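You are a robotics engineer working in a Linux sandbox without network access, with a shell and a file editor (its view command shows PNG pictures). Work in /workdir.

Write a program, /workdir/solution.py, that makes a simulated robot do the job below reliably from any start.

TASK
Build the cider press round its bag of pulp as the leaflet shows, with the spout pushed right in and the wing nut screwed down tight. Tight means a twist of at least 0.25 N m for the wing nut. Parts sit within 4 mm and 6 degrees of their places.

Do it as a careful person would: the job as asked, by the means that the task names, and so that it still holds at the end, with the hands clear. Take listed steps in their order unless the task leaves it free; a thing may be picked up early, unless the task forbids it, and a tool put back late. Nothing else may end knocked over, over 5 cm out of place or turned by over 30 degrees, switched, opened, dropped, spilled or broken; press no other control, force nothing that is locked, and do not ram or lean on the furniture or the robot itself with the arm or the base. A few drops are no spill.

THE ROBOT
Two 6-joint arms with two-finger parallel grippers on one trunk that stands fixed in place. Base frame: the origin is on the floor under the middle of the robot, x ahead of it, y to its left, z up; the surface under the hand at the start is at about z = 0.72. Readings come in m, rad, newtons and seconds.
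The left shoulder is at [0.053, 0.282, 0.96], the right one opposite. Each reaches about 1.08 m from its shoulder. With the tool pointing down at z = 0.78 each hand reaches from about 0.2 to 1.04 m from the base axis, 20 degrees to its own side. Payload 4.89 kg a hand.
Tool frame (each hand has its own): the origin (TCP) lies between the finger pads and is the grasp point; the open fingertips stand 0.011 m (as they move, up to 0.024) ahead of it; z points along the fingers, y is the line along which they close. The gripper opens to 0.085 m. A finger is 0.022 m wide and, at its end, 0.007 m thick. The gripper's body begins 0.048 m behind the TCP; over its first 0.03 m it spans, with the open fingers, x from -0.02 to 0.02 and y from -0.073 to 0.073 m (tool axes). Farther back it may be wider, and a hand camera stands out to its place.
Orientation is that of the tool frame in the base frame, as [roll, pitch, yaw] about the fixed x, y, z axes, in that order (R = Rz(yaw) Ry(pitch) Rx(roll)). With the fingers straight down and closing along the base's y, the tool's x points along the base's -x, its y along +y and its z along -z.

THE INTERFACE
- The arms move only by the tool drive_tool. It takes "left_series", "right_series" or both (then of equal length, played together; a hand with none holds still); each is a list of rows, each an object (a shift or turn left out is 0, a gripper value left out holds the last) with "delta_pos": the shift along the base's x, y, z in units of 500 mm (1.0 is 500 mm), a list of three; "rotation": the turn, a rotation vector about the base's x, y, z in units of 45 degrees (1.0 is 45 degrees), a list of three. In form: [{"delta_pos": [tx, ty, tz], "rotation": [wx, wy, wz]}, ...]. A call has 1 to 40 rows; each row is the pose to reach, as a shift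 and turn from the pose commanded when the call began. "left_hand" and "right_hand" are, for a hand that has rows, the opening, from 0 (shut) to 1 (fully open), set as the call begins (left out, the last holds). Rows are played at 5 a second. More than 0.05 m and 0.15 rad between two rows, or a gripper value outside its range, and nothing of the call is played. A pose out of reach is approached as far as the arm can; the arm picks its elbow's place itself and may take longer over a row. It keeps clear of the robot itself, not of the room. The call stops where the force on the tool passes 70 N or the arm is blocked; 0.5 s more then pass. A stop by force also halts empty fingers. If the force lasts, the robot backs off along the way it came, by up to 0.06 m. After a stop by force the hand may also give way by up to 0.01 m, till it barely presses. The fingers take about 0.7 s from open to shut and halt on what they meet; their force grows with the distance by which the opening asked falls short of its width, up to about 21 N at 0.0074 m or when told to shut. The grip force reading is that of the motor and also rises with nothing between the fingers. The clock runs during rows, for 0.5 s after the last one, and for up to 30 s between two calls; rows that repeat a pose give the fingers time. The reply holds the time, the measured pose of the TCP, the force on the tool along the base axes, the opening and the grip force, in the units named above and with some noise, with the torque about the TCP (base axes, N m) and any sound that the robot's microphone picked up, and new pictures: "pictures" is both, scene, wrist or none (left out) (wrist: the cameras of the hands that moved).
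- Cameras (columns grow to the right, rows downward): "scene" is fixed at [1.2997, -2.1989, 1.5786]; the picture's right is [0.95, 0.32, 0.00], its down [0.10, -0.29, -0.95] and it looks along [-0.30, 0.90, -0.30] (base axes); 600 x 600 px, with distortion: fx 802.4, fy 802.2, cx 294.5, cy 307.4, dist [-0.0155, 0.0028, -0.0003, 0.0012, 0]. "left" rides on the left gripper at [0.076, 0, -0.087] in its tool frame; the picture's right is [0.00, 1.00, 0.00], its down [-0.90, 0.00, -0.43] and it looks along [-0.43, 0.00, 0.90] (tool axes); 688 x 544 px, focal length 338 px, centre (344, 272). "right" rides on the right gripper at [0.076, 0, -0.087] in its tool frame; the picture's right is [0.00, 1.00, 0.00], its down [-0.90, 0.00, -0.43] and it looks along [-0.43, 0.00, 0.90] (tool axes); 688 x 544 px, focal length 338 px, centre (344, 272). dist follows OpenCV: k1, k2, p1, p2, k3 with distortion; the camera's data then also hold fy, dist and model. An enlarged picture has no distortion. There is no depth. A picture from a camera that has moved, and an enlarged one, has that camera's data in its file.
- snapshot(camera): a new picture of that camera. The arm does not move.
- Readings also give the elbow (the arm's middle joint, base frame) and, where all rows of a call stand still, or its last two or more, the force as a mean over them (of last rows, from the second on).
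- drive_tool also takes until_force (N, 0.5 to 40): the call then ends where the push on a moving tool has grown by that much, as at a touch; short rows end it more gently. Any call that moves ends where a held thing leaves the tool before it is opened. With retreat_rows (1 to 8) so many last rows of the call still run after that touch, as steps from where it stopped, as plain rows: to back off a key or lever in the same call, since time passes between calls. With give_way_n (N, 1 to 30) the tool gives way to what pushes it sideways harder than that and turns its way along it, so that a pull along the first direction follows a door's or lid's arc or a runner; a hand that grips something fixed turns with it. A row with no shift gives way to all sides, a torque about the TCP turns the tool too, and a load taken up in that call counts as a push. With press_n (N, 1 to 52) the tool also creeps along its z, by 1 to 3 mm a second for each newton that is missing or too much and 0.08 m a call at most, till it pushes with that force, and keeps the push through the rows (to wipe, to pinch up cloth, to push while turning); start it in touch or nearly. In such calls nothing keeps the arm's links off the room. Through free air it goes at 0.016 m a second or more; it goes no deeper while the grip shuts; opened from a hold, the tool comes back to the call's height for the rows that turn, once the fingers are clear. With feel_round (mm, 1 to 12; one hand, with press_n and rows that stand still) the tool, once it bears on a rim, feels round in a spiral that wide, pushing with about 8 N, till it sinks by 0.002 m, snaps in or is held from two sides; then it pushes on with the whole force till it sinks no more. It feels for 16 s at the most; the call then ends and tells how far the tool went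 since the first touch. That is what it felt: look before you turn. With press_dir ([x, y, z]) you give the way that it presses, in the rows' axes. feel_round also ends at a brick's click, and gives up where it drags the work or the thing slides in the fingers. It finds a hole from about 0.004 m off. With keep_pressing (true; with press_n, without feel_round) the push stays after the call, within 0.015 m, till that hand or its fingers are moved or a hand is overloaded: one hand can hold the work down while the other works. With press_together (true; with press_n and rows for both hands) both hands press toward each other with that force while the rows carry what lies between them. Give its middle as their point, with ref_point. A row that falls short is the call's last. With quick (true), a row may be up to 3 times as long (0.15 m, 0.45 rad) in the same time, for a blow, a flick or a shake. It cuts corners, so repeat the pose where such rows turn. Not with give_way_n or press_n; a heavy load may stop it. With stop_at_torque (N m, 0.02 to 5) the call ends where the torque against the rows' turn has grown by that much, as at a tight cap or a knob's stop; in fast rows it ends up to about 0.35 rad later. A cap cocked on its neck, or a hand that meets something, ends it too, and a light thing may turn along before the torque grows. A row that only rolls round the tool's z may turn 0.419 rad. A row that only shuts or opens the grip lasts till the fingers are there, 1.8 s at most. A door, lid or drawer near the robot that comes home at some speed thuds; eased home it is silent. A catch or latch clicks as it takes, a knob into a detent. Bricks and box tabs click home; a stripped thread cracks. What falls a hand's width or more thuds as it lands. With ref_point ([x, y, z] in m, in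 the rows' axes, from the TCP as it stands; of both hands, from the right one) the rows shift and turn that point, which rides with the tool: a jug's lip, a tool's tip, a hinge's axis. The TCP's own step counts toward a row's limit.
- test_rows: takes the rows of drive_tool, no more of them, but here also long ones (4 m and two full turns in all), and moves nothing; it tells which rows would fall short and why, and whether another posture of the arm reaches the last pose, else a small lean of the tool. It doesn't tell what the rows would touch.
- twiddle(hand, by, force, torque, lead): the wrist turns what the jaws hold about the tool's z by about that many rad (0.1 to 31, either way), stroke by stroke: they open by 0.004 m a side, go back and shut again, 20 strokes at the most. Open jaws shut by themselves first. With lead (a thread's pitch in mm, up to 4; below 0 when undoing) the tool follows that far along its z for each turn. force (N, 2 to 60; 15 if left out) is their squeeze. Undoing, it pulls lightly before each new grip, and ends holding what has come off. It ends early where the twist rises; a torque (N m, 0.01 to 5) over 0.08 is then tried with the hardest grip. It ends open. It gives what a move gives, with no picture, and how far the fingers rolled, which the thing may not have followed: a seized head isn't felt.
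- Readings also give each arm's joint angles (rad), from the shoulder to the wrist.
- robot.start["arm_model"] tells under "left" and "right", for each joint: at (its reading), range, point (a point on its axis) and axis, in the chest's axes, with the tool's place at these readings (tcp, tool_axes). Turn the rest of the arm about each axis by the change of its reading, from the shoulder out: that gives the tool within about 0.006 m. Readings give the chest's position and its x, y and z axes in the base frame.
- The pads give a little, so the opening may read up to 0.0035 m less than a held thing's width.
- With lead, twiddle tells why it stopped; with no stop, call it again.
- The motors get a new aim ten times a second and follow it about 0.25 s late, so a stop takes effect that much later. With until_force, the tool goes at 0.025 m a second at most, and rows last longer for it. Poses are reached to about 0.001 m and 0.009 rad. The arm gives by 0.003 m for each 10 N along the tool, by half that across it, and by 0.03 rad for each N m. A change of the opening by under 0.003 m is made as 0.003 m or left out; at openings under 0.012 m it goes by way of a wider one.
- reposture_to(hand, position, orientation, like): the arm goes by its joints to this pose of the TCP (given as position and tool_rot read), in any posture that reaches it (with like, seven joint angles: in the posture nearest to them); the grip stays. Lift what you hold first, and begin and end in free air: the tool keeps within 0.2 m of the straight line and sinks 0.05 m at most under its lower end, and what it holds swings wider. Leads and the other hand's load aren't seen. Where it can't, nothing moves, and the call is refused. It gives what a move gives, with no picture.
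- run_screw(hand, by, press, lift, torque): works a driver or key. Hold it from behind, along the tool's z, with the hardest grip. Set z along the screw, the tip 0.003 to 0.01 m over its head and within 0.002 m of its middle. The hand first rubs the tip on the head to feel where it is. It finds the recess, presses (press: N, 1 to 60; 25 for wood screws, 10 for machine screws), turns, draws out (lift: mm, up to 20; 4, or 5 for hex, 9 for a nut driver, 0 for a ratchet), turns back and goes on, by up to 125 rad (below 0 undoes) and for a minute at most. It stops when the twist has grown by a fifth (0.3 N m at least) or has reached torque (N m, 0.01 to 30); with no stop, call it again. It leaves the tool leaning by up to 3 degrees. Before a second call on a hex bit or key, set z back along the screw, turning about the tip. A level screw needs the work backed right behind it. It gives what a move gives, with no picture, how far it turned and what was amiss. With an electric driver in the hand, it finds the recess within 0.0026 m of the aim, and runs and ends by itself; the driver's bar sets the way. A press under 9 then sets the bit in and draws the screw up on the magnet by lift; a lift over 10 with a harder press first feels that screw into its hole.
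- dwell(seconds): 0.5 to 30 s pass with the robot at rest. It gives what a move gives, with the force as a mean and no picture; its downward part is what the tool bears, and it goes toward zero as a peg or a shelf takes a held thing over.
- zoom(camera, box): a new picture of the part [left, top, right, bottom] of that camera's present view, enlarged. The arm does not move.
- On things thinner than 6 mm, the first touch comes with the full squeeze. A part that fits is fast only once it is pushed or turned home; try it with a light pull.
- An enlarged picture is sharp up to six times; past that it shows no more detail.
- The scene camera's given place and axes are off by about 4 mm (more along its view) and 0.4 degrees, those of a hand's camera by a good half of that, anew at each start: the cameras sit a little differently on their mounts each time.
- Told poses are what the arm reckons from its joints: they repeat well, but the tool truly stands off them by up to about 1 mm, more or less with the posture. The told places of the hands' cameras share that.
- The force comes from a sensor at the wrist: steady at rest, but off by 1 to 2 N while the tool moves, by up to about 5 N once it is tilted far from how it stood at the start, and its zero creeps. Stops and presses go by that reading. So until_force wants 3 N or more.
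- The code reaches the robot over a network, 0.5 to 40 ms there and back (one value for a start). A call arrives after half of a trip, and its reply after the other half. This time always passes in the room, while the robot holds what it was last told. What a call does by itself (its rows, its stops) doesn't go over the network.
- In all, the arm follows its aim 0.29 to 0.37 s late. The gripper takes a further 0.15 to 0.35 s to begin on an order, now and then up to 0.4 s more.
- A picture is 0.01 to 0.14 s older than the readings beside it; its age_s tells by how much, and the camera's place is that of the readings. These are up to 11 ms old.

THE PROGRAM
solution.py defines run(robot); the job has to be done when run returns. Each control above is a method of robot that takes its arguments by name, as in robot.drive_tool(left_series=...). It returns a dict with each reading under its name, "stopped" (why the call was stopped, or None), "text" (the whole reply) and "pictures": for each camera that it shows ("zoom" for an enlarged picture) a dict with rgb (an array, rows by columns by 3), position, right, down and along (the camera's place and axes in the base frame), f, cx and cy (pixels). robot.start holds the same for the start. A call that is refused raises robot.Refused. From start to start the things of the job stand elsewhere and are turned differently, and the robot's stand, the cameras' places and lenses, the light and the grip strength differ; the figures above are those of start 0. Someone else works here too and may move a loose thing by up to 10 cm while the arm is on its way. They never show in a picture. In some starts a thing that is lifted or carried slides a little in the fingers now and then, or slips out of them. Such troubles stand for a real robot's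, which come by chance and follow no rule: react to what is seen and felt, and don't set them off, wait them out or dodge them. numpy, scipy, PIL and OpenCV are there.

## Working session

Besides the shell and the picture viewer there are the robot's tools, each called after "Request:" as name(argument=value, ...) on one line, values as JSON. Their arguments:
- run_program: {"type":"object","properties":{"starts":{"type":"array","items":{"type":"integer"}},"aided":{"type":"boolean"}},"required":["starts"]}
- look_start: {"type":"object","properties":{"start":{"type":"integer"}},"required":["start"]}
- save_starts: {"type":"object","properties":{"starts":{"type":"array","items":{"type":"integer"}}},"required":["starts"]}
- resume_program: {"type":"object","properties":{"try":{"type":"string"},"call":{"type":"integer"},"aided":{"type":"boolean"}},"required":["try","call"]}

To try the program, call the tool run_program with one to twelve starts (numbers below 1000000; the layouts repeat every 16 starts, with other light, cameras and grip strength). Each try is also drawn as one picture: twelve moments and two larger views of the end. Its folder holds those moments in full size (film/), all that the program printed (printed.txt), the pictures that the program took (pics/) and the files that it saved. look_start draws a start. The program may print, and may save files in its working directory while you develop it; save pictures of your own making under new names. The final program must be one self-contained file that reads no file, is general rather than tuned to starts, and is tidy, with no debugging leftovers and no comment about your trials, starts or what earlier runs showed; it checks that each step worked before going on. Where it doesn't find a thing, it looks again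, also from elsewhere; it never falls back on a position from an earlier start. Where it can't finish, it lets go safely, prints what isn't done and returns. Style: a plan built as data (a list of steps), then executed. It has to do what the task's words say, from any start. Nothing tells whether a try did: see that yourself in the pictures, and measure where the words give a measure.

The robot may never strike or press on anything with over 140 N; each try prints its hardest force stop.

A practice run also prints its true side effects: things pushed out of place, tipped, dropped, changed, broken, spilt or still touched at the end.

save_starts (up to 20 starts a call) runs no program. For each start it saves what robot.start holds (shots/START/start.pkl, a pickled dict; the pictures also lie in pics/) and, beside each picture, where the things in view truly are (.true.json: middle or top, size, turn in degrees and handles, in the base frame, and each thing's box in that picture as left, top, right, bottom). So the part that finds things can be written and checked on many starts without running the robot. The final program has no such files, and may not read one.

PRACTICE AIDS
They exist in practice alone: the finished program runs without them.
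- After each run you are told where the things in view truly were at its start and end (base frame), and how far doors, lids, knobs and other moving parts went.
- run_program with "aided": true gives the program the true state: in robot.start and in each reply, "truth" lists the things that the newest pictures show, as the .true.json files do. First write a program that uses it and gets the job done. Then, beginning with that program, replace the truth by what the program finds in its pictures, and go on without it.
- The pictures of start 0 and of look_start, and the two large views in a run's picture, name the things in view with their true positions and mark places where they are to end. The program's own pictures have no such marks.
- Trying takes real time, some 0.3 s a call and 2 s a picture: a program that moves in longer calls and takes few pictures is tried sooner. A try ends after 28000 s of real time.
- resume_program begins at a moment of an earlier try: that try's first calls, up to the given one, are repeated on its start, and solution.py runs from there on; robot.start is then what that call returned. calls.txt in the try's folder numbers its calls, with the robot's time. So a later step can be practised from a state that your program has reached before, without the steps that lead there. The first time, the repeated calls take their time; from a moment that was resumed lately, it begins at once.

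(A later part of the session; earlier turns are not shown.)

```bash
cd /workdir && cat src/60_handling.py src/65_fallen.py | grep -v '#DEV$' | head -400
```

```text
# ---------------------------------------------------------------------------------------------
# Taking things up and setting them down
# ---------------------------------------------------------------------------------------------

HOVER = 0.07
# Shifts to try, one after another, where a part lands on the edge of its seat.
NUDGES = [(0, 0), (0, 0), (0.0015, 0), (-0.0015, 0), (0, 0.0015), (0, -0.0015)]
Choice = namedtuple('Choice', 'rating hand grip pose')


def best_of(choices):
    return max(choices, key=lambda choice: choice.rating)


def anywhere(hand, grip):
    """The rating of a hand and grip for a thing that has no particular place to go."""
    return np.inf


class Handler(Bench):
    """Chooses hands and grips, and watches what they hold."""

    def rating(self, hand, tools, width, rise, ignore=()):
        """Above 0 where the hand can work at these tool poses, and above 1 where it can with ease."""
        room = self.room(tools, width, ignore=ignore)
        ease = hand.ease(*tools, shift(z=rise) @ tools[0]) if room > 0 else -1
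        if ease <= 0:
            return -1
        space = self.apart(hand.body(shift(z=rise) @ tools[0]), self.other(hand).parked) - ARM_SPACING
        least = min(ease / 0.25, room / 0.006, space / 0.06, (self.arm_room(hand, tools) - 0.005) / 0.02, 1)
        return least + 0.1 * min(ease, 1) + 3 * min(room, 0.03) if least > 0 else -1

    def best_turn(self, hand, kind, pose, grip, width, rise, ignore=()):
        """Of the turns that leave a thing at that pose the same, the one that suits this grip best."""
        poses = [pose @ turn(z=angle) for angle in kind.turns]
        return best_of(Choice(self.rating(hand, [pose @ grip], width, rise, ignore), hand, grip, pose)
                       for pose in poses)

    def best_pick(self, hand, thing, grip):
        return self.best_turn(hand, thing.kind, thing.pose, grip, thing.kind.opening, HOVER, [thing])

    def choose(self, thing, suits):
        """The hand and grip for a thing; suits(hand, grip) rates them for where it is going."""
        choices = []
        for grip in thing.kind.grips:
            for hand in self.hands:
                pick = self.best_pick(hand, thing, grip)
                rating = min(pick.rating, suits(hand, grip)) if pick.rating > 0 else -1
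                failures = sum(tried.hand is hand and tried.grip is grip for tried in thing.tries)
                choices.append(pick._replace(rating=rating * 0.2 ** failures))
            if best_of(choices).rating > 1:
                break
        return best_of(choices)

    def take(self, thing, choice):
        """Look at the thing from close by, grip it and lift it."""
        kind, hand, grip = thing.kind, choice.hand, choice.grip
        thing.tries.append(choice)
        self.last_seen = thing.pose[:3, 3]
        self.travel(hand, choice.pose @ grip @ shift(z=-HOVER), kind.opening)
        picture = hand.look(apply(choice.pose, np.vstack([kind.shape.outline[:, :3], dots(0.02, kind.height)])))
        pose = settled(picture, kind, choice.pose, 0.004)
        if picture.support(kind.outer, pose, 0.0006) < 0.4:
            self.things.remove(thing)
            raise Setback(f'the {kind.name} was not where it had been')
        thing.pose = pose
        self.grasp(hand, thing, grip)
        self.things.remove(thing)
        self.lift(hand)

    def lift(self, hand):
        """Bring a thing just gripped off the table."""
        aside = self.way_out(hand)
        hand.move(shift(z=0.004) @ hand.aim, shift(*aside, 0.004) @ hand.aim, shift(*aside, 0.03) @ hand.aim, step=0.01)
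        if not hand.holds():
            raise Setback(f'the {hand.load.kind.name} did not come up with the fingers')

    def grasp(self, hand, thing, grip):
        """From close above the thing, go down round it and shut the fingers."""
        tool = thing.pose @ grip
        hand.move(tool @ shift(z=-0.04))
        if hand.touch(tool, 6, 0.004):
            hand.move(tool @ shift(z=-HOVER))
            raise Setback(f'the fingers met something on their way to the {thing.kind.name}')
        hand.rest(0.0)
        ahead, _, deeper = (inv(hand.tool) @ tool)[:3, 3]
        hand.load = Thing(thing.kind, shift(ahead, 0, deeper) @ inv(grip))
        hand.gripped = hand.load.pose
        if not hand.holds():
            self.let_go(hand)
            raise Setback(f'the fingers did not close on the {thing.kind.name}')

    def way_out(self, hand):
        """The least level shift that brings a thing just gripped out from under the pan and its spout."""
        bulk = moved_balls(hand.tool @ hand.load.pose, hand.load.kind.columns)
        below = [thing for thing in self.things if thing is not self.pan]
        shifts = grid(span(0.04, 0.005), span(0.04, 0.005), [0.0])
        for aside in shifts[np.argsort(norm(shifts, axis=1))]:
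            if (self.gaps(bulk[:, :3] + aside, bulk[:, 3:], below).min() > 0.003 and not aside.any()
                    or self.gaps((bulk[:, :3] + aside) * (1, 1, 0), bulk[:, 3:]).min() > 0.005
                    and self.room([shift(*aside * share) @ hand.tool for share in (0.5, 1)], hand.width) > 0):
                return aside[:2]
        return np.zeros(2)

    def measure_load(self, hand):
        """See how the load lies in the fingers now."""
        kind, tool = hand.load.kind, hand.tool
        if not hand.holds():
            raise Setback(f'the {kind.name} is not in the fingers')
        outline = apply(hand.load.pose, (kind.held or kind.shape).outline[:, :3])
        picture = hand.look(apply(tool, np.vstack([outline + (0.02, 0, 0), outline - (0.02, 0, 0)])))
        pose = in_fingers(picture, kind, tool, hand.gripped)
        hand.load.pose = inv(tool) @ pose

    def measure_pan(self, hand):
        """Bring the pan's place up to date from where the hand stands, unless the hoop hides it."""
        picture = hand.look(apply(self.pan.pose, dots(0.145, RIM_HEIGHT, 16)))
        pose = picture.fit(PAN, self.pan.pose, [0.002, 0.002, 1e-5, 1e-5, 1e-5, 0.01])
        if picture.support(RIM, pose) > 0.2:
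            self.pan.pose = pose
        elif not any(thing.kind is THE_HOOP for thing in self.built):
            raise Setback('the pan is not where it was')

    def lower(self, hand, seat, mouth):
        """Lower the load, slowly from mouth above its seat on; returns how far above the seat it stops."""
        target = seat @ inv(hand.load.pose)
        slow = shift(z=mouth + 0.006) @ target
        # The plate's long bore rubs on the spindle unless the hand gives way to it.
        guard = {'force': 9, 'give_way_n': 3} if hand.load.kind is THE_PLATE else {'force': 5}
        if hand.aim[2, 3] < slow[2, 3] + 0.003 or not hand.touch(slow, 5, 0.005):
            hand.touch(shift(z=-0.008) @ target, step=0.0015, **guard)
        return hand.tool[2, 3] - target[2, 3]

    def put_in(self, hand, seat, clear, mouth, play=0.005):
        """Bring the load over its seat in the pan and lower it to within play; all are heights above the seat."""
        self.travel(hand, shift(z=clear) @ self.pan.pose @ seat @ inv(hand.load.pose))
        for nudge in NUDGES:
            self.measure_load(hand)
            if hand.load.kind is not THE_PLATE:
                self.measure_pan(hand)
            place = self.pan.pose @ seat @ shift(*nudge)
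            hand.move(shift(z=clear) @ place @ inv(hand.load.pose))
            if abs(self.lower(hand, place, mouth)) < play:
                return
            hand.move(shift(z=clear) @ place @ inv(hand.load.pose), step=0.02)
        raise Setback(f'the {hand.load.kind.name} does not go into its place')

    def let_go(self, hand, rise=HOVER):
        """Open the fingers a little and rise; returns the thing, with its pose in the base frame."""
        thing, hand.load = hand.load, None
        thing.pose = hand.tool @ thing.pose
        self.last_seen = thing.pose[:3, 3]
        hand.rest(max(thing.kind.width, hand.width) + 0.012)
        hand.move(shift(z=rise) @ hand.aim, step=0.025)
        return thing

    def on_table(self, place):
        """Whether the place is about among those where things stood at first, and so safely on the table."""
        return cv2.pointPolygonTest(self.ground, tuple(place[:2]), True) > -0.02

    def free_places(self, radius):
        """Places with room for a thing of that radius among those on the table, the handiest for both arms first."""
        places = grid(WORK_AREA[0][::5], WORK_AREA[1][::5], [self.table])
        places = places[[self.on_table(place) for place in places]]
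        gaps = self.gaps(places, radius)
        reach = cdist(places[:, :2], [hand.base[:2] for hand in self.hands]).max(1)
        order = np.argsort(np.maximum(reach, 0.7) - 2 * np.minimum(gaps, 0.06))
        return places[order[gaps[order] > 0.02]]

    def free_pose(self, hand):
        """Where this hand can set its load down."""
        kind, grip = hand.load.kind, inv(hand.load.pose)
        for place, angle in product(self.free_places(kind.radius), ANY_TURN[::3]):
            if self.rating(hand, [shift(*place) @ turn(z=angle) @ grip], kind.opening, HOVER) > 1:
                return shift(*place) @ turn(z=angle)
        raise Setback(f'there is no free place for the {kind.name}')

    def put_on_table(self, hand, pose):
        self.travel(hand, shift(z=0.04) @ pose @ inv(hand.load.pose))
        self.measure_load(hand)
        hand.move(shift(z=0.03) @ pose @ inv(hand.load.pose))
        self.lower(hand, pose, 0.002)
        thing = self.let_go(hand)
        thing.pose = shift(*thing.pose[:2, 3], pose[2, 3]) @ turn(z=heading(thing.pose))
        self.things.append(thing)


# ---------------------------------------------------------------------------------------------
# Parts that have fallen
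# ---------------------------------------------------------------------------------------------

SEARCH_STEP, SEARCH_REACH = 0.006, 0.27
GUTTER_DEPTH = 0.02
SEARCH_PLACES = [(0.55, -0.15), (0.55, -0.52), (0.55, 0.22), (0.75, -0.33), (0.75, 0.05)]
MOST_LEAN = 1.1
SLOT_OFFSETS = (0.0, 0.004, -0.004, 0.008, -0.008)
FREE = np.array([0.003, 0.003, 0.003, 0.1, 0.1, 0.1])


def across_ring(width, height):
    return [(shift(z=height) @ turn(z=angle), width) for angle in ANY_TURN[:12]]


def across_wall(radius, height):
    return [(turn(z=angle) @ shift(radius, 0, height / 2) @ turn(x=np.pi / 2), height) for angle in ANY_TURN[::2]]


# Where the fingers can close on a fallen part: a frame whose y runs from pad to pad, and the width there.
PINCHES = {
    A_STAVE: [(shift(z=height) @ turn(z=angle), width) for height in (0.108, 0.08)
              for angle, width in ((0, STAVE_WIDTH), (np.pi / 2, STAVE_THICKNESS))],
    THE_SPOUT: [(shift(0.005, 0, 0.007), SPOUT_WIDTH), (shift(z=0.004) @ turn(z=np.pi / 2), SPOUT_LENGTH),
                (shift(0.008, 0, 0.007) @ turn(x=np.pi / 2), SPOUT_HEIGHT)],
    THE_HOOP: [(turn(z=angle) @ shift(TAB_RADIUS, 0, 0.03) @ turn(z=np.pi / 2), 0.004) for angle in (0, np.pi)]
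    + across_wall(0.079, HOOP_HEIGHT),
    THE_PLATE: across_ring(0.046, 0.025) + across_wall(0.055, 0.014),
    THE_BLOCK: across_ring(0.054, BLOCK_HEIGHT / 2) + across_wall(0.018, BLOCK_HEIGHT),
    THE_WASHER: across_ring(0.042, WASHER_HEIGHT / 2) + across_wall(0.014, WASHER_HEIGHT),
    THE_NUT: across_ring(0.036, NUT_HEIGHT / 2) + across_wall(0.008, NUT_HEIGHT),
}


def lean(pose):
    """The angle between a pose's z and straight down."""
    return np.arccos(np.clip(-pose[2, 2], -1, 1))


def as_fallen(kind, width):
    """The kind as it is seen and held when it lies anyhow, with that width between the fingers."""
    points = kind.solid.outline[::3, :3]
    return replace(kind, shape=kind.solid, held=None, columns=np.c_[points, np.full(len(points), 0.002)],
                   width=width, opening=min(width + 0.018, FULL_OPENING))


def fallen_grips(kind, pose, table):
    """The ways to grip a thing that lies at that pose: each a penalty, the thing as it is then held, and the grip."""
    ends = [pose, pose @ shift(z=kind.height) @ turn(x=np.pi)] if kind.reversible else [pose]
    for end, (frame, width) in product(ends, PINCHES[kind]):
        thing = Thing(as_fallen(kind, width), end)
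        fingers = np.vstack([gripper_balls(opening) for opening in (width + 0.005, thing.kind.opening)])
        tips = grid([-0.011, 0.011], [-width / 2 - 0.007, width / 2 + 0.007], [fingertip(width)])
        for angle, roll in product(ANY_TURN, (0, np.pi)):
            aimed = frame @ turn(y=angle) @ turn(z=roll)
            rising = (end @ aimed)[2]
            for depth in (0.008, 0.003) if lean(end @ aimed) < MOST_LEAN else ():
                grip = aimed @ shift(z=(depth - 0.011 * abs(rising[0])) / -rising[2] - fingertip(width))
                balls = moved_balls(end @ grip, fingers)
                if (apply(end @ grip, tips)[:, 2].min() > table + 0.0005 and (balls[:, 2] - balls[:, 3]).min() > table
                        and (cdist(balls[:, :3], thing.outline()) - balls[:, 3:]).min() > 0):
                    yield lean(end @ aimed) + 40 * (0.008 - depth), thing, grip


def tumbles(kind):
    """Rotations that between them come near every way in which a thing of that kind can lie."""
    step = min(0.25, 1.2 * SEARCH_STEP / kind.size)
    steepest = np.pi / 2 if kind.reversible or kind is THE_HOOP else np.pi
    spins = {A_STAVE: ANY_TURN[:12:6], THE_NUT: ANY_TURN[:12], THE_SPOUT: ANY_TURN}.get(kind, [0.0])
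    return [turn(z=bearing) @ turn(y=tilt) @ turn(z=spin)
            for tilt in np.linspace(0, steepest, int(steepest / step) + 2)
            for bearing in np.linspace(0, 2 * np.pi, int(2 * np.pi * np.sin(tilt) / step) + 1, endpoint=False)
            for spin in spins]


def polished(views, kind, pose, doubt):
    """The pose of a thing that lies anyhow, with its points within doubt of where that pose has them."""
    centred = shift(*kind.middle)
    trials = np.random.default_rng(0).normal(size=(4, 400, 6)) / (1, 1, 1, kind.size, kind.size, kind.radius)
    trials[:, 0] = 0
    for spread, steps in zip(doubt * np.array([0.6, 0.4, 0.25, 0.15]), trials):
        pose = views.best(kind.solid, pose @ centred @ twist(steps * spread) @ inv(centred), spread)
        pose = views.best(kind.solid, turned_copies(pose, 0.05), spread)
    return views.fit(kind.solid, pose, FREE, (0.002, 0.0012), pose @ centred)


class Rescuer(Handler):
    """Finds parts that lie anyhow, and stands them up again."""

    def fetch(self, kind, suits, which=None):
        """Returns a hand that holds a thing of that kind in a way that suits where it is going."""
        for hand in self.hands:
            if hand.load is not None and hand.load.kind is kind:
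                if suits(hand, inv(hand.gripped)) > 0:
                    return hand
                self.put_on_table(hand, self.free_pose(hand))
        for _ in range(4):
            if self.missing(kind):
                self.find_again(kind)
            thing = self.known(kind)[0] if which is None else which()
            choice = self.choose(thing, suits)
            if choice.rating > 0:
                self.take(thing, choice)
                return choice.hand
            self.pass_on(thing, suits)
        raise Setback(f'no hand can take the {kind.name} in a way that suits')

    def pass_on(self, thing, suits):
        """Move a thing to a place on the table from where a hand can take it in a way that suits."""
        kind = thing.kind
        pick = self.choose(thing, anywhere)
        if pick.rating <= 0:
            return self.clear_round(thing)
        takers = [(hand, grip) for grip in kind.grips for hand in self.hands if suits(hand, grip) > 0]
        if takers:
            for place, angle in product(self.free_places(kind.radius)[:40], ANY_TURN[::2]):
                there = Thing(kind, shift(*place) @ turn(z=angle))
                if (self.rating(pick.hand, [there.pose @ pick.grip], kind.opening, HOVER, [thing]) > 1
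                        and any(self.best_pick(hand, there, grip).rating > 1 for hand, grip in takers)):
                    self.take(thing, pick)
                    return self.put_on_table(pick.hand, there.pose)
        raise Setback(f'no hand can bring the {kind.name} to its place')

    def clear_round(self, thing):
        """Move aside a loose part that keeps the fingers from this thing, or else get the thing out anyhow."""
        for part in sorted(self.things, key=lambda part: norm(part.pose[:2, 3] - thing.pose[:2, 3])):
            if part.kind in LOOSE_PARTS and 0 < norm(part.pose[:2, 3] - thing.pose[:2, 3]) < part.kind.radius + 0.1:
                pick = self.choose(part, anywhere)
                if pick.rating > 0:
                    self.take(part, pick)
                    return self.put_on_table(pick.hand, self.free_pose(pick.hand))
        self.things.remove(thing)
        self.last_seen = thing.pose[:3, 3]
        if not self.rescue(thing.kind, thing.pose):
            self.drag_out(self.fallen[0])

    def find_again(self, kind):
        """Find a missing part, and stand it up again if it has fallen."""
        for attempt in range(6):
            self.fallen = []
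            if kind is A_STAVE:
                self.count_staves()
            elif attempt == 0:
                with suppress(Setback):
                    self.survey(kind)
            if not self.missing(kind):
                return
            pose = self.find_fallen(kind)
            if kind.reversible and pose[2, 2] < 0:
                pose = pose @ shift(z=kind.height) @ turn(x=np.pi)
            if kind is not A_STAVE and pose[2, 2] > np.cos(0.1) and pose[2, 3] < self.table + 0.004:
                return self.things.append(Thing(kind, shift(*pose[:2, 3], self.table) @ turn(z=heading(pose))))
            if not self.rescue(kind, pose):
                if self.known(kind):    # A stave can wait till the racks are empty.
                    return
                self.drag_out(self.fallen[0])
        raise Setback(f'the {kind.name} could not be stood up again')

    def rescue(self, kind, pose):
        """Take up a thing that lies anyhow and set it down in a better way; returns whether a hand could."""
        self.fallen = [Thing(as_fallen(kind, 0.0), pose)]
        hand = self.pick_up(kind, pose)
        if hand is not None:
            self.set_up(hand)
        return hand is not None

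    def look_round(self, place, points=None):
        """Views of a place from four sides, enlarged to the points if any are given."""
        pictures = []
        hands = sorted((hand for hand in self.hands if hand.load is None), key=lambda hand: norm(hand.base - place))
        for side in (-2.3, -0.8, 0.8, 2.3):
            for hand in hands:
                view = self.viewpoint(hand, place, 0.33, side, 0.3 * np.cos(side), 0.3 * np.sin(side))
                if view is not None and self.rating(hand, [view], FULL_OPENING, 0.0) > 0:
                    self.travel(hand, view, FULL_OPENING)
                    pictures.append(hand.look(points))
                    break
        return Views(pictures) if len(pictures) > 1 else None

    def find_fallen(self, kind):
        """The pose of a thing that lies anyhow, looked for first where it was last seen."""
        enough = 0.35 if kind is THE_HOOP else 0.6
        for x, y in [self.last_seen[:2], *SEARCH_PLACES]:
            place = np.array([x, y, self.table + 0.05])
            views = self.look_round(place)
            pose = views and self.search_fallen(views, kind, place)
            if pose is None or views.support(kind.solid, pose, 0.001) < 0.7 * enough:
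                continue
            middle = apply(pose, kind.middle)
            self.fallen = [Thing(as_fallen(kind, 0.0), pose)]
            views = self.look_round(middle, middle + 1.3 * (self.fallen[0].outline() - middle)) or views
            pose, self.fallen = polished(views, kind, pose, 0.004), []
            if views.support(kind.solid, pose, 0.001) > enough:
                return pose
        raise Setback(f'the {kind.name} could not be found')

    def reliefs(self, corner, count):
        """Height maps of what a thing may rest on: the table, the things, and those with the pan's gutter.

        They have a cell to a millimetre. A last map shows what is near enough to lean on.
        """
        maps = np.full((4, count, count), self.table, np.float32)
        for x, y, top, radius in sorted(self.columns(), key=lambda column: column[2]):
            centre = np.round((np.array([y, x]) - corner[::-1]) * 1000).astype(int).tolist()
            heights = top, top - GUTTER_DEPTH * (radius == RIM_RADIUS), top
            for relief, height, margin in zip(maps[1:], heights, (-3, -3, 8)):
                cv2.circle(relief, centre, int(radius * 1000) + margin, height, -1)
        return maps

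    def resting_poses(self, views, kind, place):
        """Batches of poses near the place, in which a thing is held up and shows its colour in the views."""
        spots = grid(span(SEARCH_REACH, SEARCH_STEP), span(SEARCH_REACH, SEARCH_STEP), [self.table]) + (*place[:2], 0)
```

```bash
cd /workdir && cat src/65_fallen.py | grep -v '#DEV$' | sed -n '212,420p'
```

```text
        """Batches of poses near the place, in which a thing is held up and shows its colour in the views."""
        spots = grid(span(SEARCH_REACH, SEARCH_STEP), span(SEARCH_REACH, SEARCH_STEP), [self.table]) + (*place[:2], 0)
        above = grid(span(0.012, 0.012), span(0.012, 0.012), np.arange(0.005, 0.26, 0.01))
        spots = spots[[(views.votes(kind.solid.colour, spot + above) > 1).any() for spot in spots], :2]
        corner = place[:2] - SEARCH_REACH - 0.1
        maps = self.reliefs(corner, int(2000 * (SEARCH_REACH + 0.1)))

        def cells(offsets):
            return np.round(offsets[:, :2] * 1000).astype(int) @ (maps.shape[2], 1)

        under = cells(spots - corner)
        for rotation in tumbles(kind):
            centred = rotation @ shift(*-kind.middle)
            points = apply(centred, kind.solid.outline[::5, :3])
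            *lifts, leaning = maps.reshape(4, -1).take(cells(points)[:, None] + under, 1) - np.float32(points[:, 2:])
            heights = np.array([lift.max(0) for lift in lifts])
            downhill = points[points[:, 2].argmin(), :2]
            ahead = points[:, :2] @ downhill / max(norm(downhill), 1e-6)
            kept = abs(np.diff(heights, axis=0, prepend=0)) > 0.003
            for side in (ahead > -0.008, ahead < 0.008):
                kept &= leaning[side].max(0) > heights - 0.006
            poses = np.tile(centred, (kept.sum(), 1, 1))
            poses[:, :3, 3] += np.c_[spots[kept.nonzero()[1]], heights[kept]]
            coloured = (views.votes(kind.solid.colour, apply(poses, kind.solid.faces)) > 1).mean(1) > 0.8
            if coloured.any():
                yield poses[coloured]

    def search_fallen(self, views, kind, place):
        """The likeliest pose of a thing that lies anyhow near the place, or None."""
        rough = kind.solid._replace(outline=kind.solid.outline[::5])
        batches = [poses[np.argsort(-views.scores(rough, poses, 0.004))[:20]]
                   for poses in self.resting_poses(views, kind, place)]
        if not batches:
            return None
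        poses = np.concatenate(batches)
        scores, middles = views.scores(kind.solid, poses, 0.004), apply(poses, kind.middle)
        others = [thing.pose for thing in self.known(kind)]
        others += [self.pan.pose @ thing.pose for thing in self.built if thing.kind is kind]
        taken = np.vstack([np.empty((0, 3))] + [apply(other, kind.solid.faces) for other in others])
        hollow = [self.pan, *self.known(THE_LEAFLET), *self.known(A_RACK)]

        def is_new(poses):
            centres = apply(poses, kind.middle)
            return (cdist(centres, taken).min(1, initial=1.0) > 0.015) & (self.gaps(centres, ignore=hollow) > 0.001)

        scores, found = scores * is_new(poses), []
        while len(found) < 12 and scores.max() > 0:
            best = scores.argmax()
            found.append(polished(views, kind, poses[best], 0.006))
            scores[(norm(middles - middles[best], axis=1) < 0.02) & (poses[:, :3, 2] @ poses[best, :3, 2] > 0.8)] = 0
        return max((pose for pose in found if is_new(pose[None])[0]),
                   key=lambda pose: views.support(kind.solid, pose, 0.001), default=None)

    def can_work_at(self, hand, tool, opening):
        """A rating of the hand's way to a fallen thing, along its fingers."""
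        if lowest_point(tool, opening) < self.table - 0.005:
            return -1
        return self.rating(hand, [tool, tool @ shift(z=-HOVER)], opening, HOVER, self.fallen)

    def slot_for(self, hand, kind, grip):
        """A pose in a free slot of a rack for a stave that is held by that grip, or None."""
        slots = [(rack, rack.pose @ shift(x, y, RACK_FLOOR)) for rack in self.known(A_RACK) for x, y in RACK_SLOTS]
        rests = [slot @ turn(z=angle) for rack, slot in slots for angle in kind.turns
                 if self.gaps(slot[None, :3, 3] + (0, 0, RACK_HEIGHT), ignore=[rack, *self.fallen])[0] > 0.02]
        ratings = [self.rating(hand, [pose @ grip], kind.opening, HOVER, self.fallen) for pose in rests]
        return rests[np.argmax(ratings)] if max(ratings, default=-1) > 0.3 else None

    def rest_for(self, hand, kind, grip, tipped):
        """A pose in which to set down a thing that is held by that grip, tipped by so much, or None."""
        if kind.solid is SOLID_STAVE and not tipped:
            return self.slot_for(hand, kind, grip)
        axis = np.cross(grip[:3, 2], (0, 0, -1))
        stance = turn(*axis * tipped / max(norm(axis), 1e-6)) @ shift(*-kind.middle)
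        stance = shift(z=-apply(stance, kind.solid.outline[:, :3])[:, 2].min()) @ stance
        free = self.free_places(kind.size)
        nearest = free[np.argsort(norm(free - self.last_seen, axis=1))[:12:4]]
        places = [shift(*place) @ turn(z=angle) for place in (*nearest, *free[:60:6]) for angle in ANY_TURN[::3]]
        ratings = np.array([self.can_work_at(hand, place @ stance @ grip, kind.opening) for place in places])
        ways = [norm(difference(place @ stance @ grip, hand.aim) * (1, 1, 1, 0.1, 0.1, 0.1)) for place in places]
        places = [places[index] for index in np.argsort(ways - np.minimum(ratings, 1)) if ratings[index] > 0.3]
        if kind.solid is SOLID_STAVE:    # It is only laid down so that a hand can take it from there to a rack.
            takers = [(taker, thing.pose @ hold, thing.kind.opening)
                      for (_, thing, hold), taker in product(fallen_grips(A_STAVE, stance, 0.0), self.hands)
                      if lean(hold) < MOST_LEAN and self.slot_for(taker, thing.kind, hold) is not None]
            places = (place for place in places
                      if any(self.can_work_at(taker, place @ tool, opening) > 0.7 for taker, tool, opening in takers))
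        return next((place @ stance for place in places), None)

    @staticmethod
    def tippings(kind, grip):
        """How far from upright a thing held by that grip can be set down, the least first."""
        angles = (0.0, np.pi / 2) if kind.solid is SOLID_STAVE else np.arange(0, 1.7, 0.2)
        return [angle for angle in angles if abs(lean(grip) - angle) < MOST_LEAN]

    def pick_up(self, kind, pose):
        """Take up a fallen thing by the grip that lets it be set down most nearly upright.

        Returns the hand, or None if no hand can get at it.
        """
        ways = [(penalty + 4 * tipped + 0.8 * abs(lean(grip) - tipped), thing, grip, tipped)
                for penalty, thing, grip in fallen_grips(kind, pose, self.table)
                for tipped in self.tippings(kind, grip)]
        hands = [hand for hand in self.hands if hand.load is None]
        for (_, thing, grip, tipped), hand in product(sorted(ways, key=lambda way: way[0]), hands):
            tool = thing.pose @ grip
            if (not any(norm(difference(tool, tried)) < 0.1 for tried in self.fumbles)
                    and self.can_work_at(hand, tool, thing.kind.opening) > 0.2
                    and self.rest_for(hand, thing.kind, grip, tipped) is not None):
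                break
        else:
            return None
        self.fumbles.append(tool)
        self.travel(hand, tool @ shift(z=-HOVER), thing.kind.opening)
        self.grasp(hand, thing, grip)
        self.fallen, self.last_seen = [], hand.tool[:3, 3]
        if hand.load.outline(hand.tool)[:, 2].max() < self.table + 0.04:
            self.lift(hand)
        rises = (shift(z=rise) @ hand.aim for rise in np.arange(0.01, 0.2, 0.02))
        clear = next((tool for tool in rises if self.room([tool], hand.width, hand.load) > 0.012), hand.aim)
        if hand.touch(hand.raised(clear, 0.0), 12, 0.005):
            self.let_go(hand)
            raise Setback(f'the {kind.name} is caught')
        if not hand.holds():
            raise Setback(f'the {kind.name} did not come up with the fingers')
        return hand

    def stand_in_slot(self, hand, slot):
        """Feel for a rack's slot with a stave that is held across its width; returns whether it went in."""
        above = [shift(z=RACK_HEIGHT + 0.006) @ slot @ shift(offset) @ inv(hand.load.pose) for offset in SLOT_OFFSETS]
        self.travel(hand, above[0])
        for offset, tool in zip(SLOT_OFFSETS, above):
            hand.move(tool)
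            if self.lower(hand, slot @ shift(offset), RACK_HEIGHT - RACK_FLOOR) < 0.009:
                return True
            hand.move(tool, step=0.02)
        return False

    def set_up(self, hand):
        """Set a fallen thing down again as nearly upright as may be: a stave in a rack, all else on the table."""
        kind, grip = hand.load.kind, inv(hand.load.pose)
        for tipped in self.tippings(kind, grip):
            pose = self.rest_for(hand, kind, grip, tipped)
            if pose is None:
                continue
            if tipped or kind.solid is not SOLID_STAVE:
                self.travel(hand, shift(z=0.04) @ pose @ grip)
                hand.touch(shift(z=-0.02) @ pose @ grip, 4)
            elif not self.stand_in_slot(hand, pose):
                continue
            self.let_go(hand)
            return
        raise Setback(f'there is no free place for the {kind.name}')

    def ways_into_the_open(self, thing):
        """Level shifts, the shortest first, along which a thing can slide to where there is room round it."""
        points = thing.outline()

        def touching(way):
            return (self.gaps(points + way, ignore=[thing]) <= 0).sum()

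        for length, bearing in product(np.arange(0.03, 0.22, 0.02), ANY_TURN):
            way = turn(z=bearing)[:3, 0] * length
            if (self.gaps(points + way, ignore=[thing]).min() > 0.03 and self.on_table((points + way).mean(0))
                    and all(touching(way * share) <= touching(0.0) for share in np.linspace(0.1, 0.9, 9))):
                yield way

    def drag_out(self, thing):
        """Draw a thing that is hemmed in into the open, with the shut fingertips pressed on top of it."""
        kind = thing.kind
        spots = apply(thing.pose, sorted(kind.solid.faces, key=lambda spot: norm(spot - kind.middle)))
        hands = [hand for hand in self.hands if hand.load is None]
        stances = [turn(*lean) @ turn(z=yaw) @ DOWN @ shift(z=-fingertip(0))
                   for lean in [(0, 0), (0.3, 0), (-0.3, 0), (0, 0.3), (0, -0.3)] for yaw in ANY_TURN[::3]]
        for spot, way, hand, stance in product(spots, islice(self.ways_into_the_open(thing), 4), hands, stances):
            lowest = shift(*spot[:2], self.table + 0.004) @ stance
            tools = [shift(*way * share) @ lowest for share in np.linspace(0, 1, 7)]
            if self.rating(hand, tools, 0.0, 2 * HOVER, [thing]) > 0:
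                break
        else:
            raise Setback(f'no hand can get at the {kind.name}')
        self.travel(hand, shift(z=thing.outline()[:, 2].max() - self.table + 0.015) @ lowest, 0.0)
        if hand.touch(lowest, 4):
            hand.play(hand.way(hand.aim, shift(*way) @ hand.aim, 0.006), press_n=5, press_dir=[0, 0, -1])
            hand.aim = hand.tool
        self.fallen, self.last_seen = [], hand.tool[:3, 3]
        hand.move(shift(z=HOVER) @ hand.aim)
```

```bash
cd /workdir && cat src/10_geometry.py src/50_bench.py | grep -v '#DEV$'
```

```text
"""Build the cider press round its bag of pulp, in the order of the leaflet.

Parts are found by fitting their outlines to pictures from the hand cameras. Each part is measured
again in the fingers, set in place under a force guard and checked before the next step begins.
Poses are 4 x 4 matrices and lengths are in metres. A part's frame has its origin under its middle.
"""
from collections import namedtuple
from contextlib import suppress
from copy import copy
from dataclasses import dataclass, replace
from itertools import islice, product
from typing import Optional, Sequence

import cv2
import numpy as np
from numpy.linalg import inv, norm
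from scipy.ndimage import median_filter
from scipy.optimize import least_squares, linear_sum_assignment
from scipy.spatial.distance import cdist
from scipy.spatial.transform import Rotation


class Setback(Exception):
    """A step went wrong in a way that another attempt may put right."""


# ---------------------------------------------------------------------------------------------
# Poses
# ---------------------------------------------------------------------------------------------

def pose_of(rotation, position):
    pose = np.eye(4)
    pose[:3, :3], pose[:3, 3] = rotation, position
    return pose


def shift(x=0.0, y=0.0, z=0.0):
    return pose_of(np.eye(3), (x, y, z))


def turn(x=0.0, y=0.0, z=0.0):
    return twist([0, 0, 0, x, y, z])


def twist(step):
    """The pose, or poses, of a shift and a rotation vector given as six numbers."""
    step = np.asarray(step, float)
    poses = np.zeros(step.shape[:-1] + (4, 4))
    poses[..., :3, :3] = Rotation.from_rotvec(step[..., 3:]).as_matrix()
    poses[..., :3, 3], poses[..., 3, 3] = step[..., :3], 1
    return poses


def difference(target, origin):
    """The shift and the rotation vector, along the base axes, that lead from origin to target."""
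    rotation = Rotation.from_matrix(target[:3, :3] @ origin[:3, :3].T)
    return np.concatenate([target[:3, 3] - origin[:3, 3], rotation.as_rotvec()])


def displaced(origin, step):
    return pose_of(twist(step)[:3, :3] @ origin[:3, :3], origin[:3, 3] + step[:3])


def apply(pose, points):
    """The points as moved by a pose, or by each of several poses."""
    moved = np.tensordot(np.moveaxis(pose[..., :3, :], -2, 0), np.insert(points, 3, 1, axis=-1), (-1, -1))
    return np.moveaxis(moved, 0, -1)


def heading(pose):
    return np.arctan2(pose[1, 0], pose[0, 0])


def wrapped(angle):
    return (angle + np.pi) % (2 * np.pi) - np.pi


def grid(*axes):
    """All combinations of the given values, one to a row."""
    return np.stack(np.meshgrid(*axes, indexing='ij'), -1).reshape(-1, len(axes))


def span(half, step):
    count = int(round(half / step))
    return np.arange(-count, count + 1) * step


DOWN = np.diag([-1.0, 1.0, -1.0, 1.0])


# ---------------------------------------------------------------------------------------------
# The table: where things are, and how the hands get about over them
# ---------------------------------------------------------------------------------------------

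LOOKOUTS = [(0.58, -0.33), (0.58, 0.2), (0.42, -0.25), (0.66, -0.1), (0.42, 0.15), (0.7, -0.55), (0.7, 0.4)]
WORK_AREA = np.arange(0.28, 1.04, 0.004), np.arange(-0.84, 0.64, 0.004)
LEAFLET_LOOKOUTS = [(0.45, 0.3), (0.53, 0.38)]
ARM_SPACING = 0.065
# How far the middle of a way may be shifted ahead and to the arm's own side.
DETOURS = [(0.0, 0.0), (0.08, 0.08), (0.12, 0.0), (0.0, 0.12), (-0.08, 0.08), (-0.1, 0.0)]
# Turn about the upright from the arm's bearing, lean towards the shoulder and lean to the side.
CALIBRATION_VIEWS = [(-2.1, 0.1, 0.0), (-1.0, 0.35, 0.25), (0.1, -0.1, -0.15), (1.2, 0.35, -0.25), (2.2, 0.1, 0.15)]


def fence_line(start):
    """The y of the fence, from the table's edge in the first picture; if that is not clear, close by the arm."""
    data = start['pictures']['left']
    edges = np.array([shift(start['left_position'][0], y, NOMINAL_TABLE) for y in np.arange(0.42, 0.9, 0.004)])
    scores = Picture(data, table_tint(data['rgb'])).scores(TABLE_END, edges, 0.004, loose=True)
    return edges[scores.argmax() if scores.max() > 0.25 else 0, 1, 3] + FENCE_GAP


class Bench:
    """What is known of the things on the table, and safe ways between them."""

    def __init__(self, robot):
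        self.robot = robot
        self.fence = fence_line(robot.start)
        self.hands = [Hand(robot, side, self.fence) for side in ('left', 'right')]
        self.table = NOMINAL_TABLE
        self.things, self.built, self.fallen, self.fumbles = [], [], [], []
        self.ground = self.last_seen = None

    def known(self, kind):
        return [thing for thing in self.things if thing.kind is kind]

    def missing(self, kind):
        """Whether a part of that kind has to be looked for; one that is known to lie fallen can wait to the last."""
        present = self.things + self.built + [hand.load for hand in self.hands if hand.load is not None]
        present += self.fallen if self.known(kind) else []
        return sum(thing.kind.name == kind.name for thing in present) < (POCKET_COUNT if kind is A_STAVE else 1)

    @property
    def pan(self):
        return self.known(THE_PAN)[0]

    def other(self, hand):
        return self.hands[hand is self.hands[0]]

    def nearest_hand(self, place):
        return min(self.hands, key=lambda hand: (hand.load is not None, norm(hand.base[:2] - place[:2])))

    def columns(self, ignore=()):
        columns = [moved_balls(thing.pose, thing.kind.columns)
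                   for thing in self.things + self.fallen if thing not in ignore]
        columns += [moved_balls(self.pan.pose @ thing.pose, thing.kind.columns)
                    for thing in self.built if thing not in ignore]
        return np.vstack([np.empty((0, 4))] + columns)

    def gaps(self, points, radius=0.0, ignore=()):
        """How far level discs of that radius round the points are from the nearest thing or the fence."""
        columns = self.columns(ignore)
        across = cdist(points[:, :2], columns[:, :2]) - columns[:, 3] - radius
        gaps = np.hypot(np.maximum(across, 0), np.maximum(points[:, 2:] - columns[:, 2], 0)).min(1, initial=1.0)
        return np.minimum(gaps, self.fence - points[:, 1] - np.ravel(radius))

    def room(self, tools, width, load=None, ignore=()):
        """The least gap between the things and a gripper, with its load, at these tool poses."""
        tools = np.array(tools)
        balls = moved_balls(tools, gripper_balls(width))
        room = (self.gaps(balls[:, :3], ignore=ignore) - balls[:, 3]).min()
        if load is not None:
            room = min(room, self.gaps(*load.underside(tools), ignore).min())
        return room

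    def arm_room(self, hand, tools):
        """The least gap between the arm's links and the things or the table, at these tool poses."""
        # The upper arm has to work close to the leaflet, so it gets no margin beyond the leaflet's own.
        balls = np.vstack([hand.links(tool, upper_arm=0.02) for tool in tools])
        return (np.minimum(self.gaps(balls[:, :3]), balls[:, 2] - self.table) - balls[:, 3]).min()

    @staticmethod
    def apart(first, second):
        """The gap between two bodies given as balls."""
        return (cdist(first[:, :3], second[:, :3]) - first[:, 3:] - second[:, 3]).min()

    def crossing_heights(self, hand, target, opening):
        """Tool heights for the way to the target, the best first: high, but low for a load bound for the table."""
        foot = target[2, 3] if hand.load is None else hand.load.outline(target)[:, 2].min()
        hanging = 0.03 if hand.load is None else max(0.03, target[2, 3] - foot, hand.load.pose[2, 3])
        heights = self.table + hanging + np.arange(SPINDLE_HEIGHT + 0.04, 0.0, -0.03)
        if hand.load is not None and foot < self.table + 0.05:
            for height in np.arange(max(hand.aim[2, 3], target[2, 3]), heights[0], 0.02):
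                tools = np.array(hand.way(hand.raised(hand.aim, height), hand.raised(target, height), 0.015))
                lowest = min(hand.load.outline(tools)[..., 2].min(), lowest_point(tools, opening))
                if (min(self.room(tools, opening, hand.load), lowest - self.table) > 0.025
                        and hand.ease(*tools[::3]) > 0 and self.arm_room(hand, tools[::3]) > 0.02):
                    return [height, *heights]
        return heights

    def route(self, hand, target, width=None):
        """The corners of a free way up, over and down to the target, or None."""
        opening = hand.width if width is None else max(width, hand.width)
        needed = min(0.012, self.room([hand.aim, target], opening, hand.load) - 0.002)
        needed_by_arm = min(0.0, self.arm_room(hand, [hand.aim, target]) - 0.005)
        bystander = self.other(hand).body(self.other(hand).aim)
        spacing = min(ARM_SPACING, self.apart(hand.body(hand.aim), bystander)) - 0.01
        heights = self.crossing_heights(hand, target, opening)
        for turned, (ahead, outward), height in product((0.5, 0.0, 0.99), DETOURS, heights):
            corners = [hand.raised(hand.aim, height), hand.raised(target, height), target]
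            if (turned, ahead, outward) != (0.5, 0.0, 0.0):
                across = hand.way(*corners[:2])
                middle = across[len(across) // 2][:3, 3] + (ahead, outward * np.sign(hand.base[1]), 0)
                corners.insert(1, pose_of(across[int(len(across) * turned)][:3, :3], middle))
            poses = hand.path(corners, 0.015)
            if (self.room(poses, opening, hand.load) > needed and hand.ease(*poses[1::3]) > -0.1
                    and self.arm_room(hand, poses[1::3]) > needed_by_arm
                    and all(self.apart(hand.body(pose), bystander) > spacing for pose in poses[1::3])):
                return corners
        return None

    def travel(self, hand, target, width=None, alone=True):
        """Take the hand to the target; alone parks the other hand first."""
        other = self.other(hand)
        if alone and norm(other.aim[:3, 3] - other.home[:3, 3]) > 0.02:
            if self.route(other, other.home) is None:
                self.travel(hand, hand.home, alone=False)
            self.travel(other, other.home, alone=False)
        corners = self.route(hand, target, width)
        if corners is None:
            raise Setback(f'there is no free way for the {hand.side} hand')
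        hand.move(*corners, width=width)

    def park(self):
        inner = min(self.hands, key=lambda hand: hand.aim[0, 3])
        self.travel(inner, inner.home)

    def find_leaflet(self):
        """Find the leaflet, on the right or on the left, so that the hands can keep off it."""
        for side in (-1, 1):
            hand, pictures = self.nearest_hand(np.array([0, side])), []
            for x, y in LEAFLET_LOOKOUTS:
                lookout = shift(x, side * y, self.table + 0.55) @ turn(z=side * np.pi / 2) @ DOWN
                self.travel(hand, lookout, FULL_OPENING)
                pictures.append(hand.look())
            views = Views(pictures)
            pose = leaflet_in(views, shift(0.5, side * 0.55, self.table))
            if views.support(LEAFLET, pose, 0.003) > 0.45:
                return self.things.append(Thing(THE_LEAFLET, pose))
        raise Setback('the leaflet could not be found')

    def survey(self, *kinds):
        """Find things of these kinds afresh, from one lookout after another."""
        old = [thing for thing in self.things if thing.kind in kinds]
        wanted = list(kinds) + [A_RACK] * (A_RACK in kinds)
        for x, y in LOOKOUTS:
            hand = self.nearest_hand(np.array([x, y]))
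            lookout = hand.raised(shift(x, y, self.table) @ DOWN, self.table + 0.5)
            if norm(lookout[:2, 3] - (x, y)) > 0.15:
                continue
            self.travel(hand, lookout, None if hand.load else FULL_OPENING)
            picture = hand.look()
            for kind in list(wanted):
                thing = self.spot(hand, picture, kind, old)
                if thing is not None:
                    self.things = [kept for kept in self.things if kept.kind is not kind or kept not in old]
                    self.things.append(thing)
                    wanted.remove(kind)
            if not wanted:
                return
        raise Setback('the ' + ' and the '.join(kind.name for kind in wanted) + ' could not be found')

    def spot(self, hand, picture, kind, ignore):
        """Search the picture for a thing of that kind, and confirm it in an enlarged picture."""
        places = grid(*WORK_AREA, [self.table])
        places = places[picture.shows(picture.project(places), 10) & (places[:, 1] < self.fence - FENCE_GAP)]
        turn_step = None if kind.marks is not None or len(kind.turns) > 2 else 0.007 / kind.radius
        taken = [thing for thing in self.things if thing not in ignore]
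        for thing in taken:
            for x, y, _, radius in moved_balls(thing.pose, thing.kind.columns):
                places = places[np.hypot(places[:, 0] - x, places[:, 1] - y) > radius + 0.008]
        for merit, guess in sorted(search(picture, kind.outer, places, turn_step), key=lambda found: -found[0]):
            thing = Thing(kind, guess)
            if merit < 0.3 or not picture.shows(picture.project(thing.outline())).all():
                continue
            close = hand.look(apply(guess, np.vstack([dots(kind.radius, 0.0), dots(kind.radius, kind.height)])))
            thing.pose = settled(close, kind, guess, 0.004, find_turn=True)
            if likeness(close, kind, thing.pose) > {THE_PAN: 0.33, THE_SPOUT: 0.7}.get(kind, 0.45):
                return thing
        return None

    @staticmethod
    def viewpoint(hand, place, distance, yaw, lean_in, lean_aside):
        """A tool pose that points at the place, leaning in further if the reach demands it, or None."""
        centre = shift(*place) @ turn(z=hand.bearing(shift(*place)))
        views = (centre @ turn(lean_aside, -lean_in - more) @ turn(z=yaw) @ DOWN
                 @ shift(-0.01, 0, -distance / np.cos(lean_in + more) ** 0.5) for more in np.arange(0, 0.6, 0.05))
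        return next((view for view in views if hand.ease(view) > 0.1), None)

    def pan_view(self, hand, yaw=0.0, lean_in=0.1, lean_aside=0.0):
        """A tool pose from which the whole pan shows above the fingers."""
        return self.viewpoint(hand, self.pan.pose[:3, 3] + (0, 0, RIM_HEIGHT), 0.25, yaw, lean_in, lean_aside)

    def in_sight(self, picture, shape):
        """As much of one of the pan's shapes as other things do not hide from the camera."""
        def unhidden(rows):
            rays = np.linspace(apply(self.pan.pose, rows[:, :3]), picture.camera[:3, 3], 60)
            return rows[self.gaps(rays.reshape(-1, 3), ignore=[self.pan]).reshape(60, -1).min(0) > 0.002]

        return shape._replace(outline=unhidden(shape.outline), faces=unhidden(shape.faces))

    def view_pan(self, hand):
        """Look at the pan from above, and search for it if it is not where it was."""
        for _ in range(3):
            self.travel(hand, self.pan_view(hand), None if hand.load else FULL_OPENING)
            picture = hand.look(apply(self.pan.pose, dots(0.17, RIM_HEIGHT, 16)))
            kind = replace(THE_PAN, shape=self.in_sight(picture, PAN), outer=self.in_sight(picture, RIM))
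            pose = max((settled(picture, kind, self.pan.pose, doubt, find_turn=True) for doubt in (0.002, 0.02)),
                       key=lambda pose: picture.support(kind.outer, pose, 0.0015))
            if picture.support(kind.outer, pose, 0.0015) > 0.6:
                self.pan.pose = pose
                return
            self.survey(THE_PAN)
        raise Setback('the pan cannot be made out')

    def calibrate(self, hand):
        """Find how the camera truly sits on the hand, from views of the pan at several turns and leans."""
        pictures, edges = [], []
        for view in (self.pan_view(hand, *angles) for angles in CALIBRATION_VIEWS):
            if view is None:
                continue
            self.travel(hand, view, FULL_OPENING)
            picture = hand.look(apply(self.pan.pose, dots(0.15, RIM_HEIGHT, 16)))
            offsets = grid(span(0.016, 0.002), span(0.016, 0.002), span(0.012, 0.004), [0], [0], [0])
            pose = picture.best(PAN, self.pan.pose @ twist(offsets), 0.0015)
            pose = picture.fit(RIM, pose, [0.01, 0.01, 0.004, 0.004, 0.004, 1e-5])
            pose = picture.best(PAN, turned_copies(pose, 0.01, 0.08), 0.001)
            pose = picture.fit(PAN, pose, [0.01, 0.01, 0.004, 0.006, 0.006, 0.1], (0.002, 0.001, 0.0007))
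            in_view = picture.support(RIM, pose) > 0.3
            if in_view:
                pictures.append(picture)
                edges.append(picture.edges(PAN, pose, 0.0007))
        if len(pictures) < 3:
            raise Setback('the pan is not where it was')
        # The unknowns, in units of their likely sizes: the mount, the pan, and the arm's error at each view.
        sizes = np.array([[0.003] * 3 + [0.005] * 3, [0.02, 0.02, 0.001, 1e-4, 1e-4, 0.1]]
                         + [[0.0002] * 3 + [0.0005] * 3] * len(pictures))
        level = shift(z=self.table - self.pan.pose[2, 3]) @ self.pan.pose

        def errors(unknowns):
            mount, moved, *strays = twist(unknowns.reshape(-1, 6) * sizes)
            misfits = [picture.misfit(found, level @ moved, picture.told @ stray @ mount)
                       for picture, found, stray in zip(pictures, edges, strays)]
            return np.concatenate([softened(np.concatenate(misfits), 0.7), unknowns])

        unknowns = least_squares(errors, np.zeros(sizes.size), max_nfev=40).x.reshape(-1, 6)
        if abs(unknowns[2:]).max() > 10:
            raise Setback(f'the views of the {hand.side} camera do not agree')
        hand.correction, moved = twist(unknowns[:2] * sizes[:2])
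        self.table += moved[2, 3] / 2
        self.pan.pose = shift(*(level @ moved)[:2, 3], self.table) @ turn(z=heading(level @ moved))
        if not in_view:
            self.view_pan(hand)

    @staticmethod
    def stave_in(hand, picture, slot):
        """The pose of the stave in a rack's slot, or None; if the picture leaves doubt, an enlarged one decides."""
        for doubtful in (True, False):
            guess = picture.best(STAVE_TOP, nearby(slot, 0.004, 0.0005), 0.0005)
            pose = picture.fit(STAVE_TOP, guess, reaches=(0.001, 0.0008))
            support = picture.support(STAVE_TOP, pose)
            if not (doubtful and 0.25 < support < 0.65):
                return pose if support > 0.45 else None
            picture = hand.look(apply(slot, dots(0.02, STAVE_LENGTH)))

    def count_staves(self):
        """Find the racks afresh, and the staves that stand in them."""
        self.survey(A_RACK)
        poses = []
        for rack in self.known(A_RACK):
            hand = self.nearest_hand(rack.pose[:3, 3])
            self.travel(hand, hand.raised(shift(*rack.pose[:3, 3]) @ DOWN, self.table + 0.33), FULL_OPENING)
            picture = hand.look(apply(rack.pose, grid([-0.06, 0.06], [-0.13, 0.13], [0.0, 0.13])))
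            pose = settled(picture, A_RACK, rack.pose, 0.024)
            guesses = [picture.best(SLOTS, nearby(pose @ turn(z=angle), 0.004, 0.001), 0.001) for angle in A_RACK.turns]
            rack.pose = max((picture.fit(SLOTS, guess, reaches=(0.0015, 0.001)) for guess in guesses),
                            key=lambda pose: picture.support(SLOTS, pose, 0.001))
            poses += [self.stave_in(hand, picture, rack.pose @ shift(x, y, RACK_FLOOR)) for x, y in RACK_SLOTS]
        self.things = [thing for thing in self.things if thing.kind is not A_STAVE]
        self.things += [Thing(A_STAVE, pose) for pose in poses if pose is not None]
```

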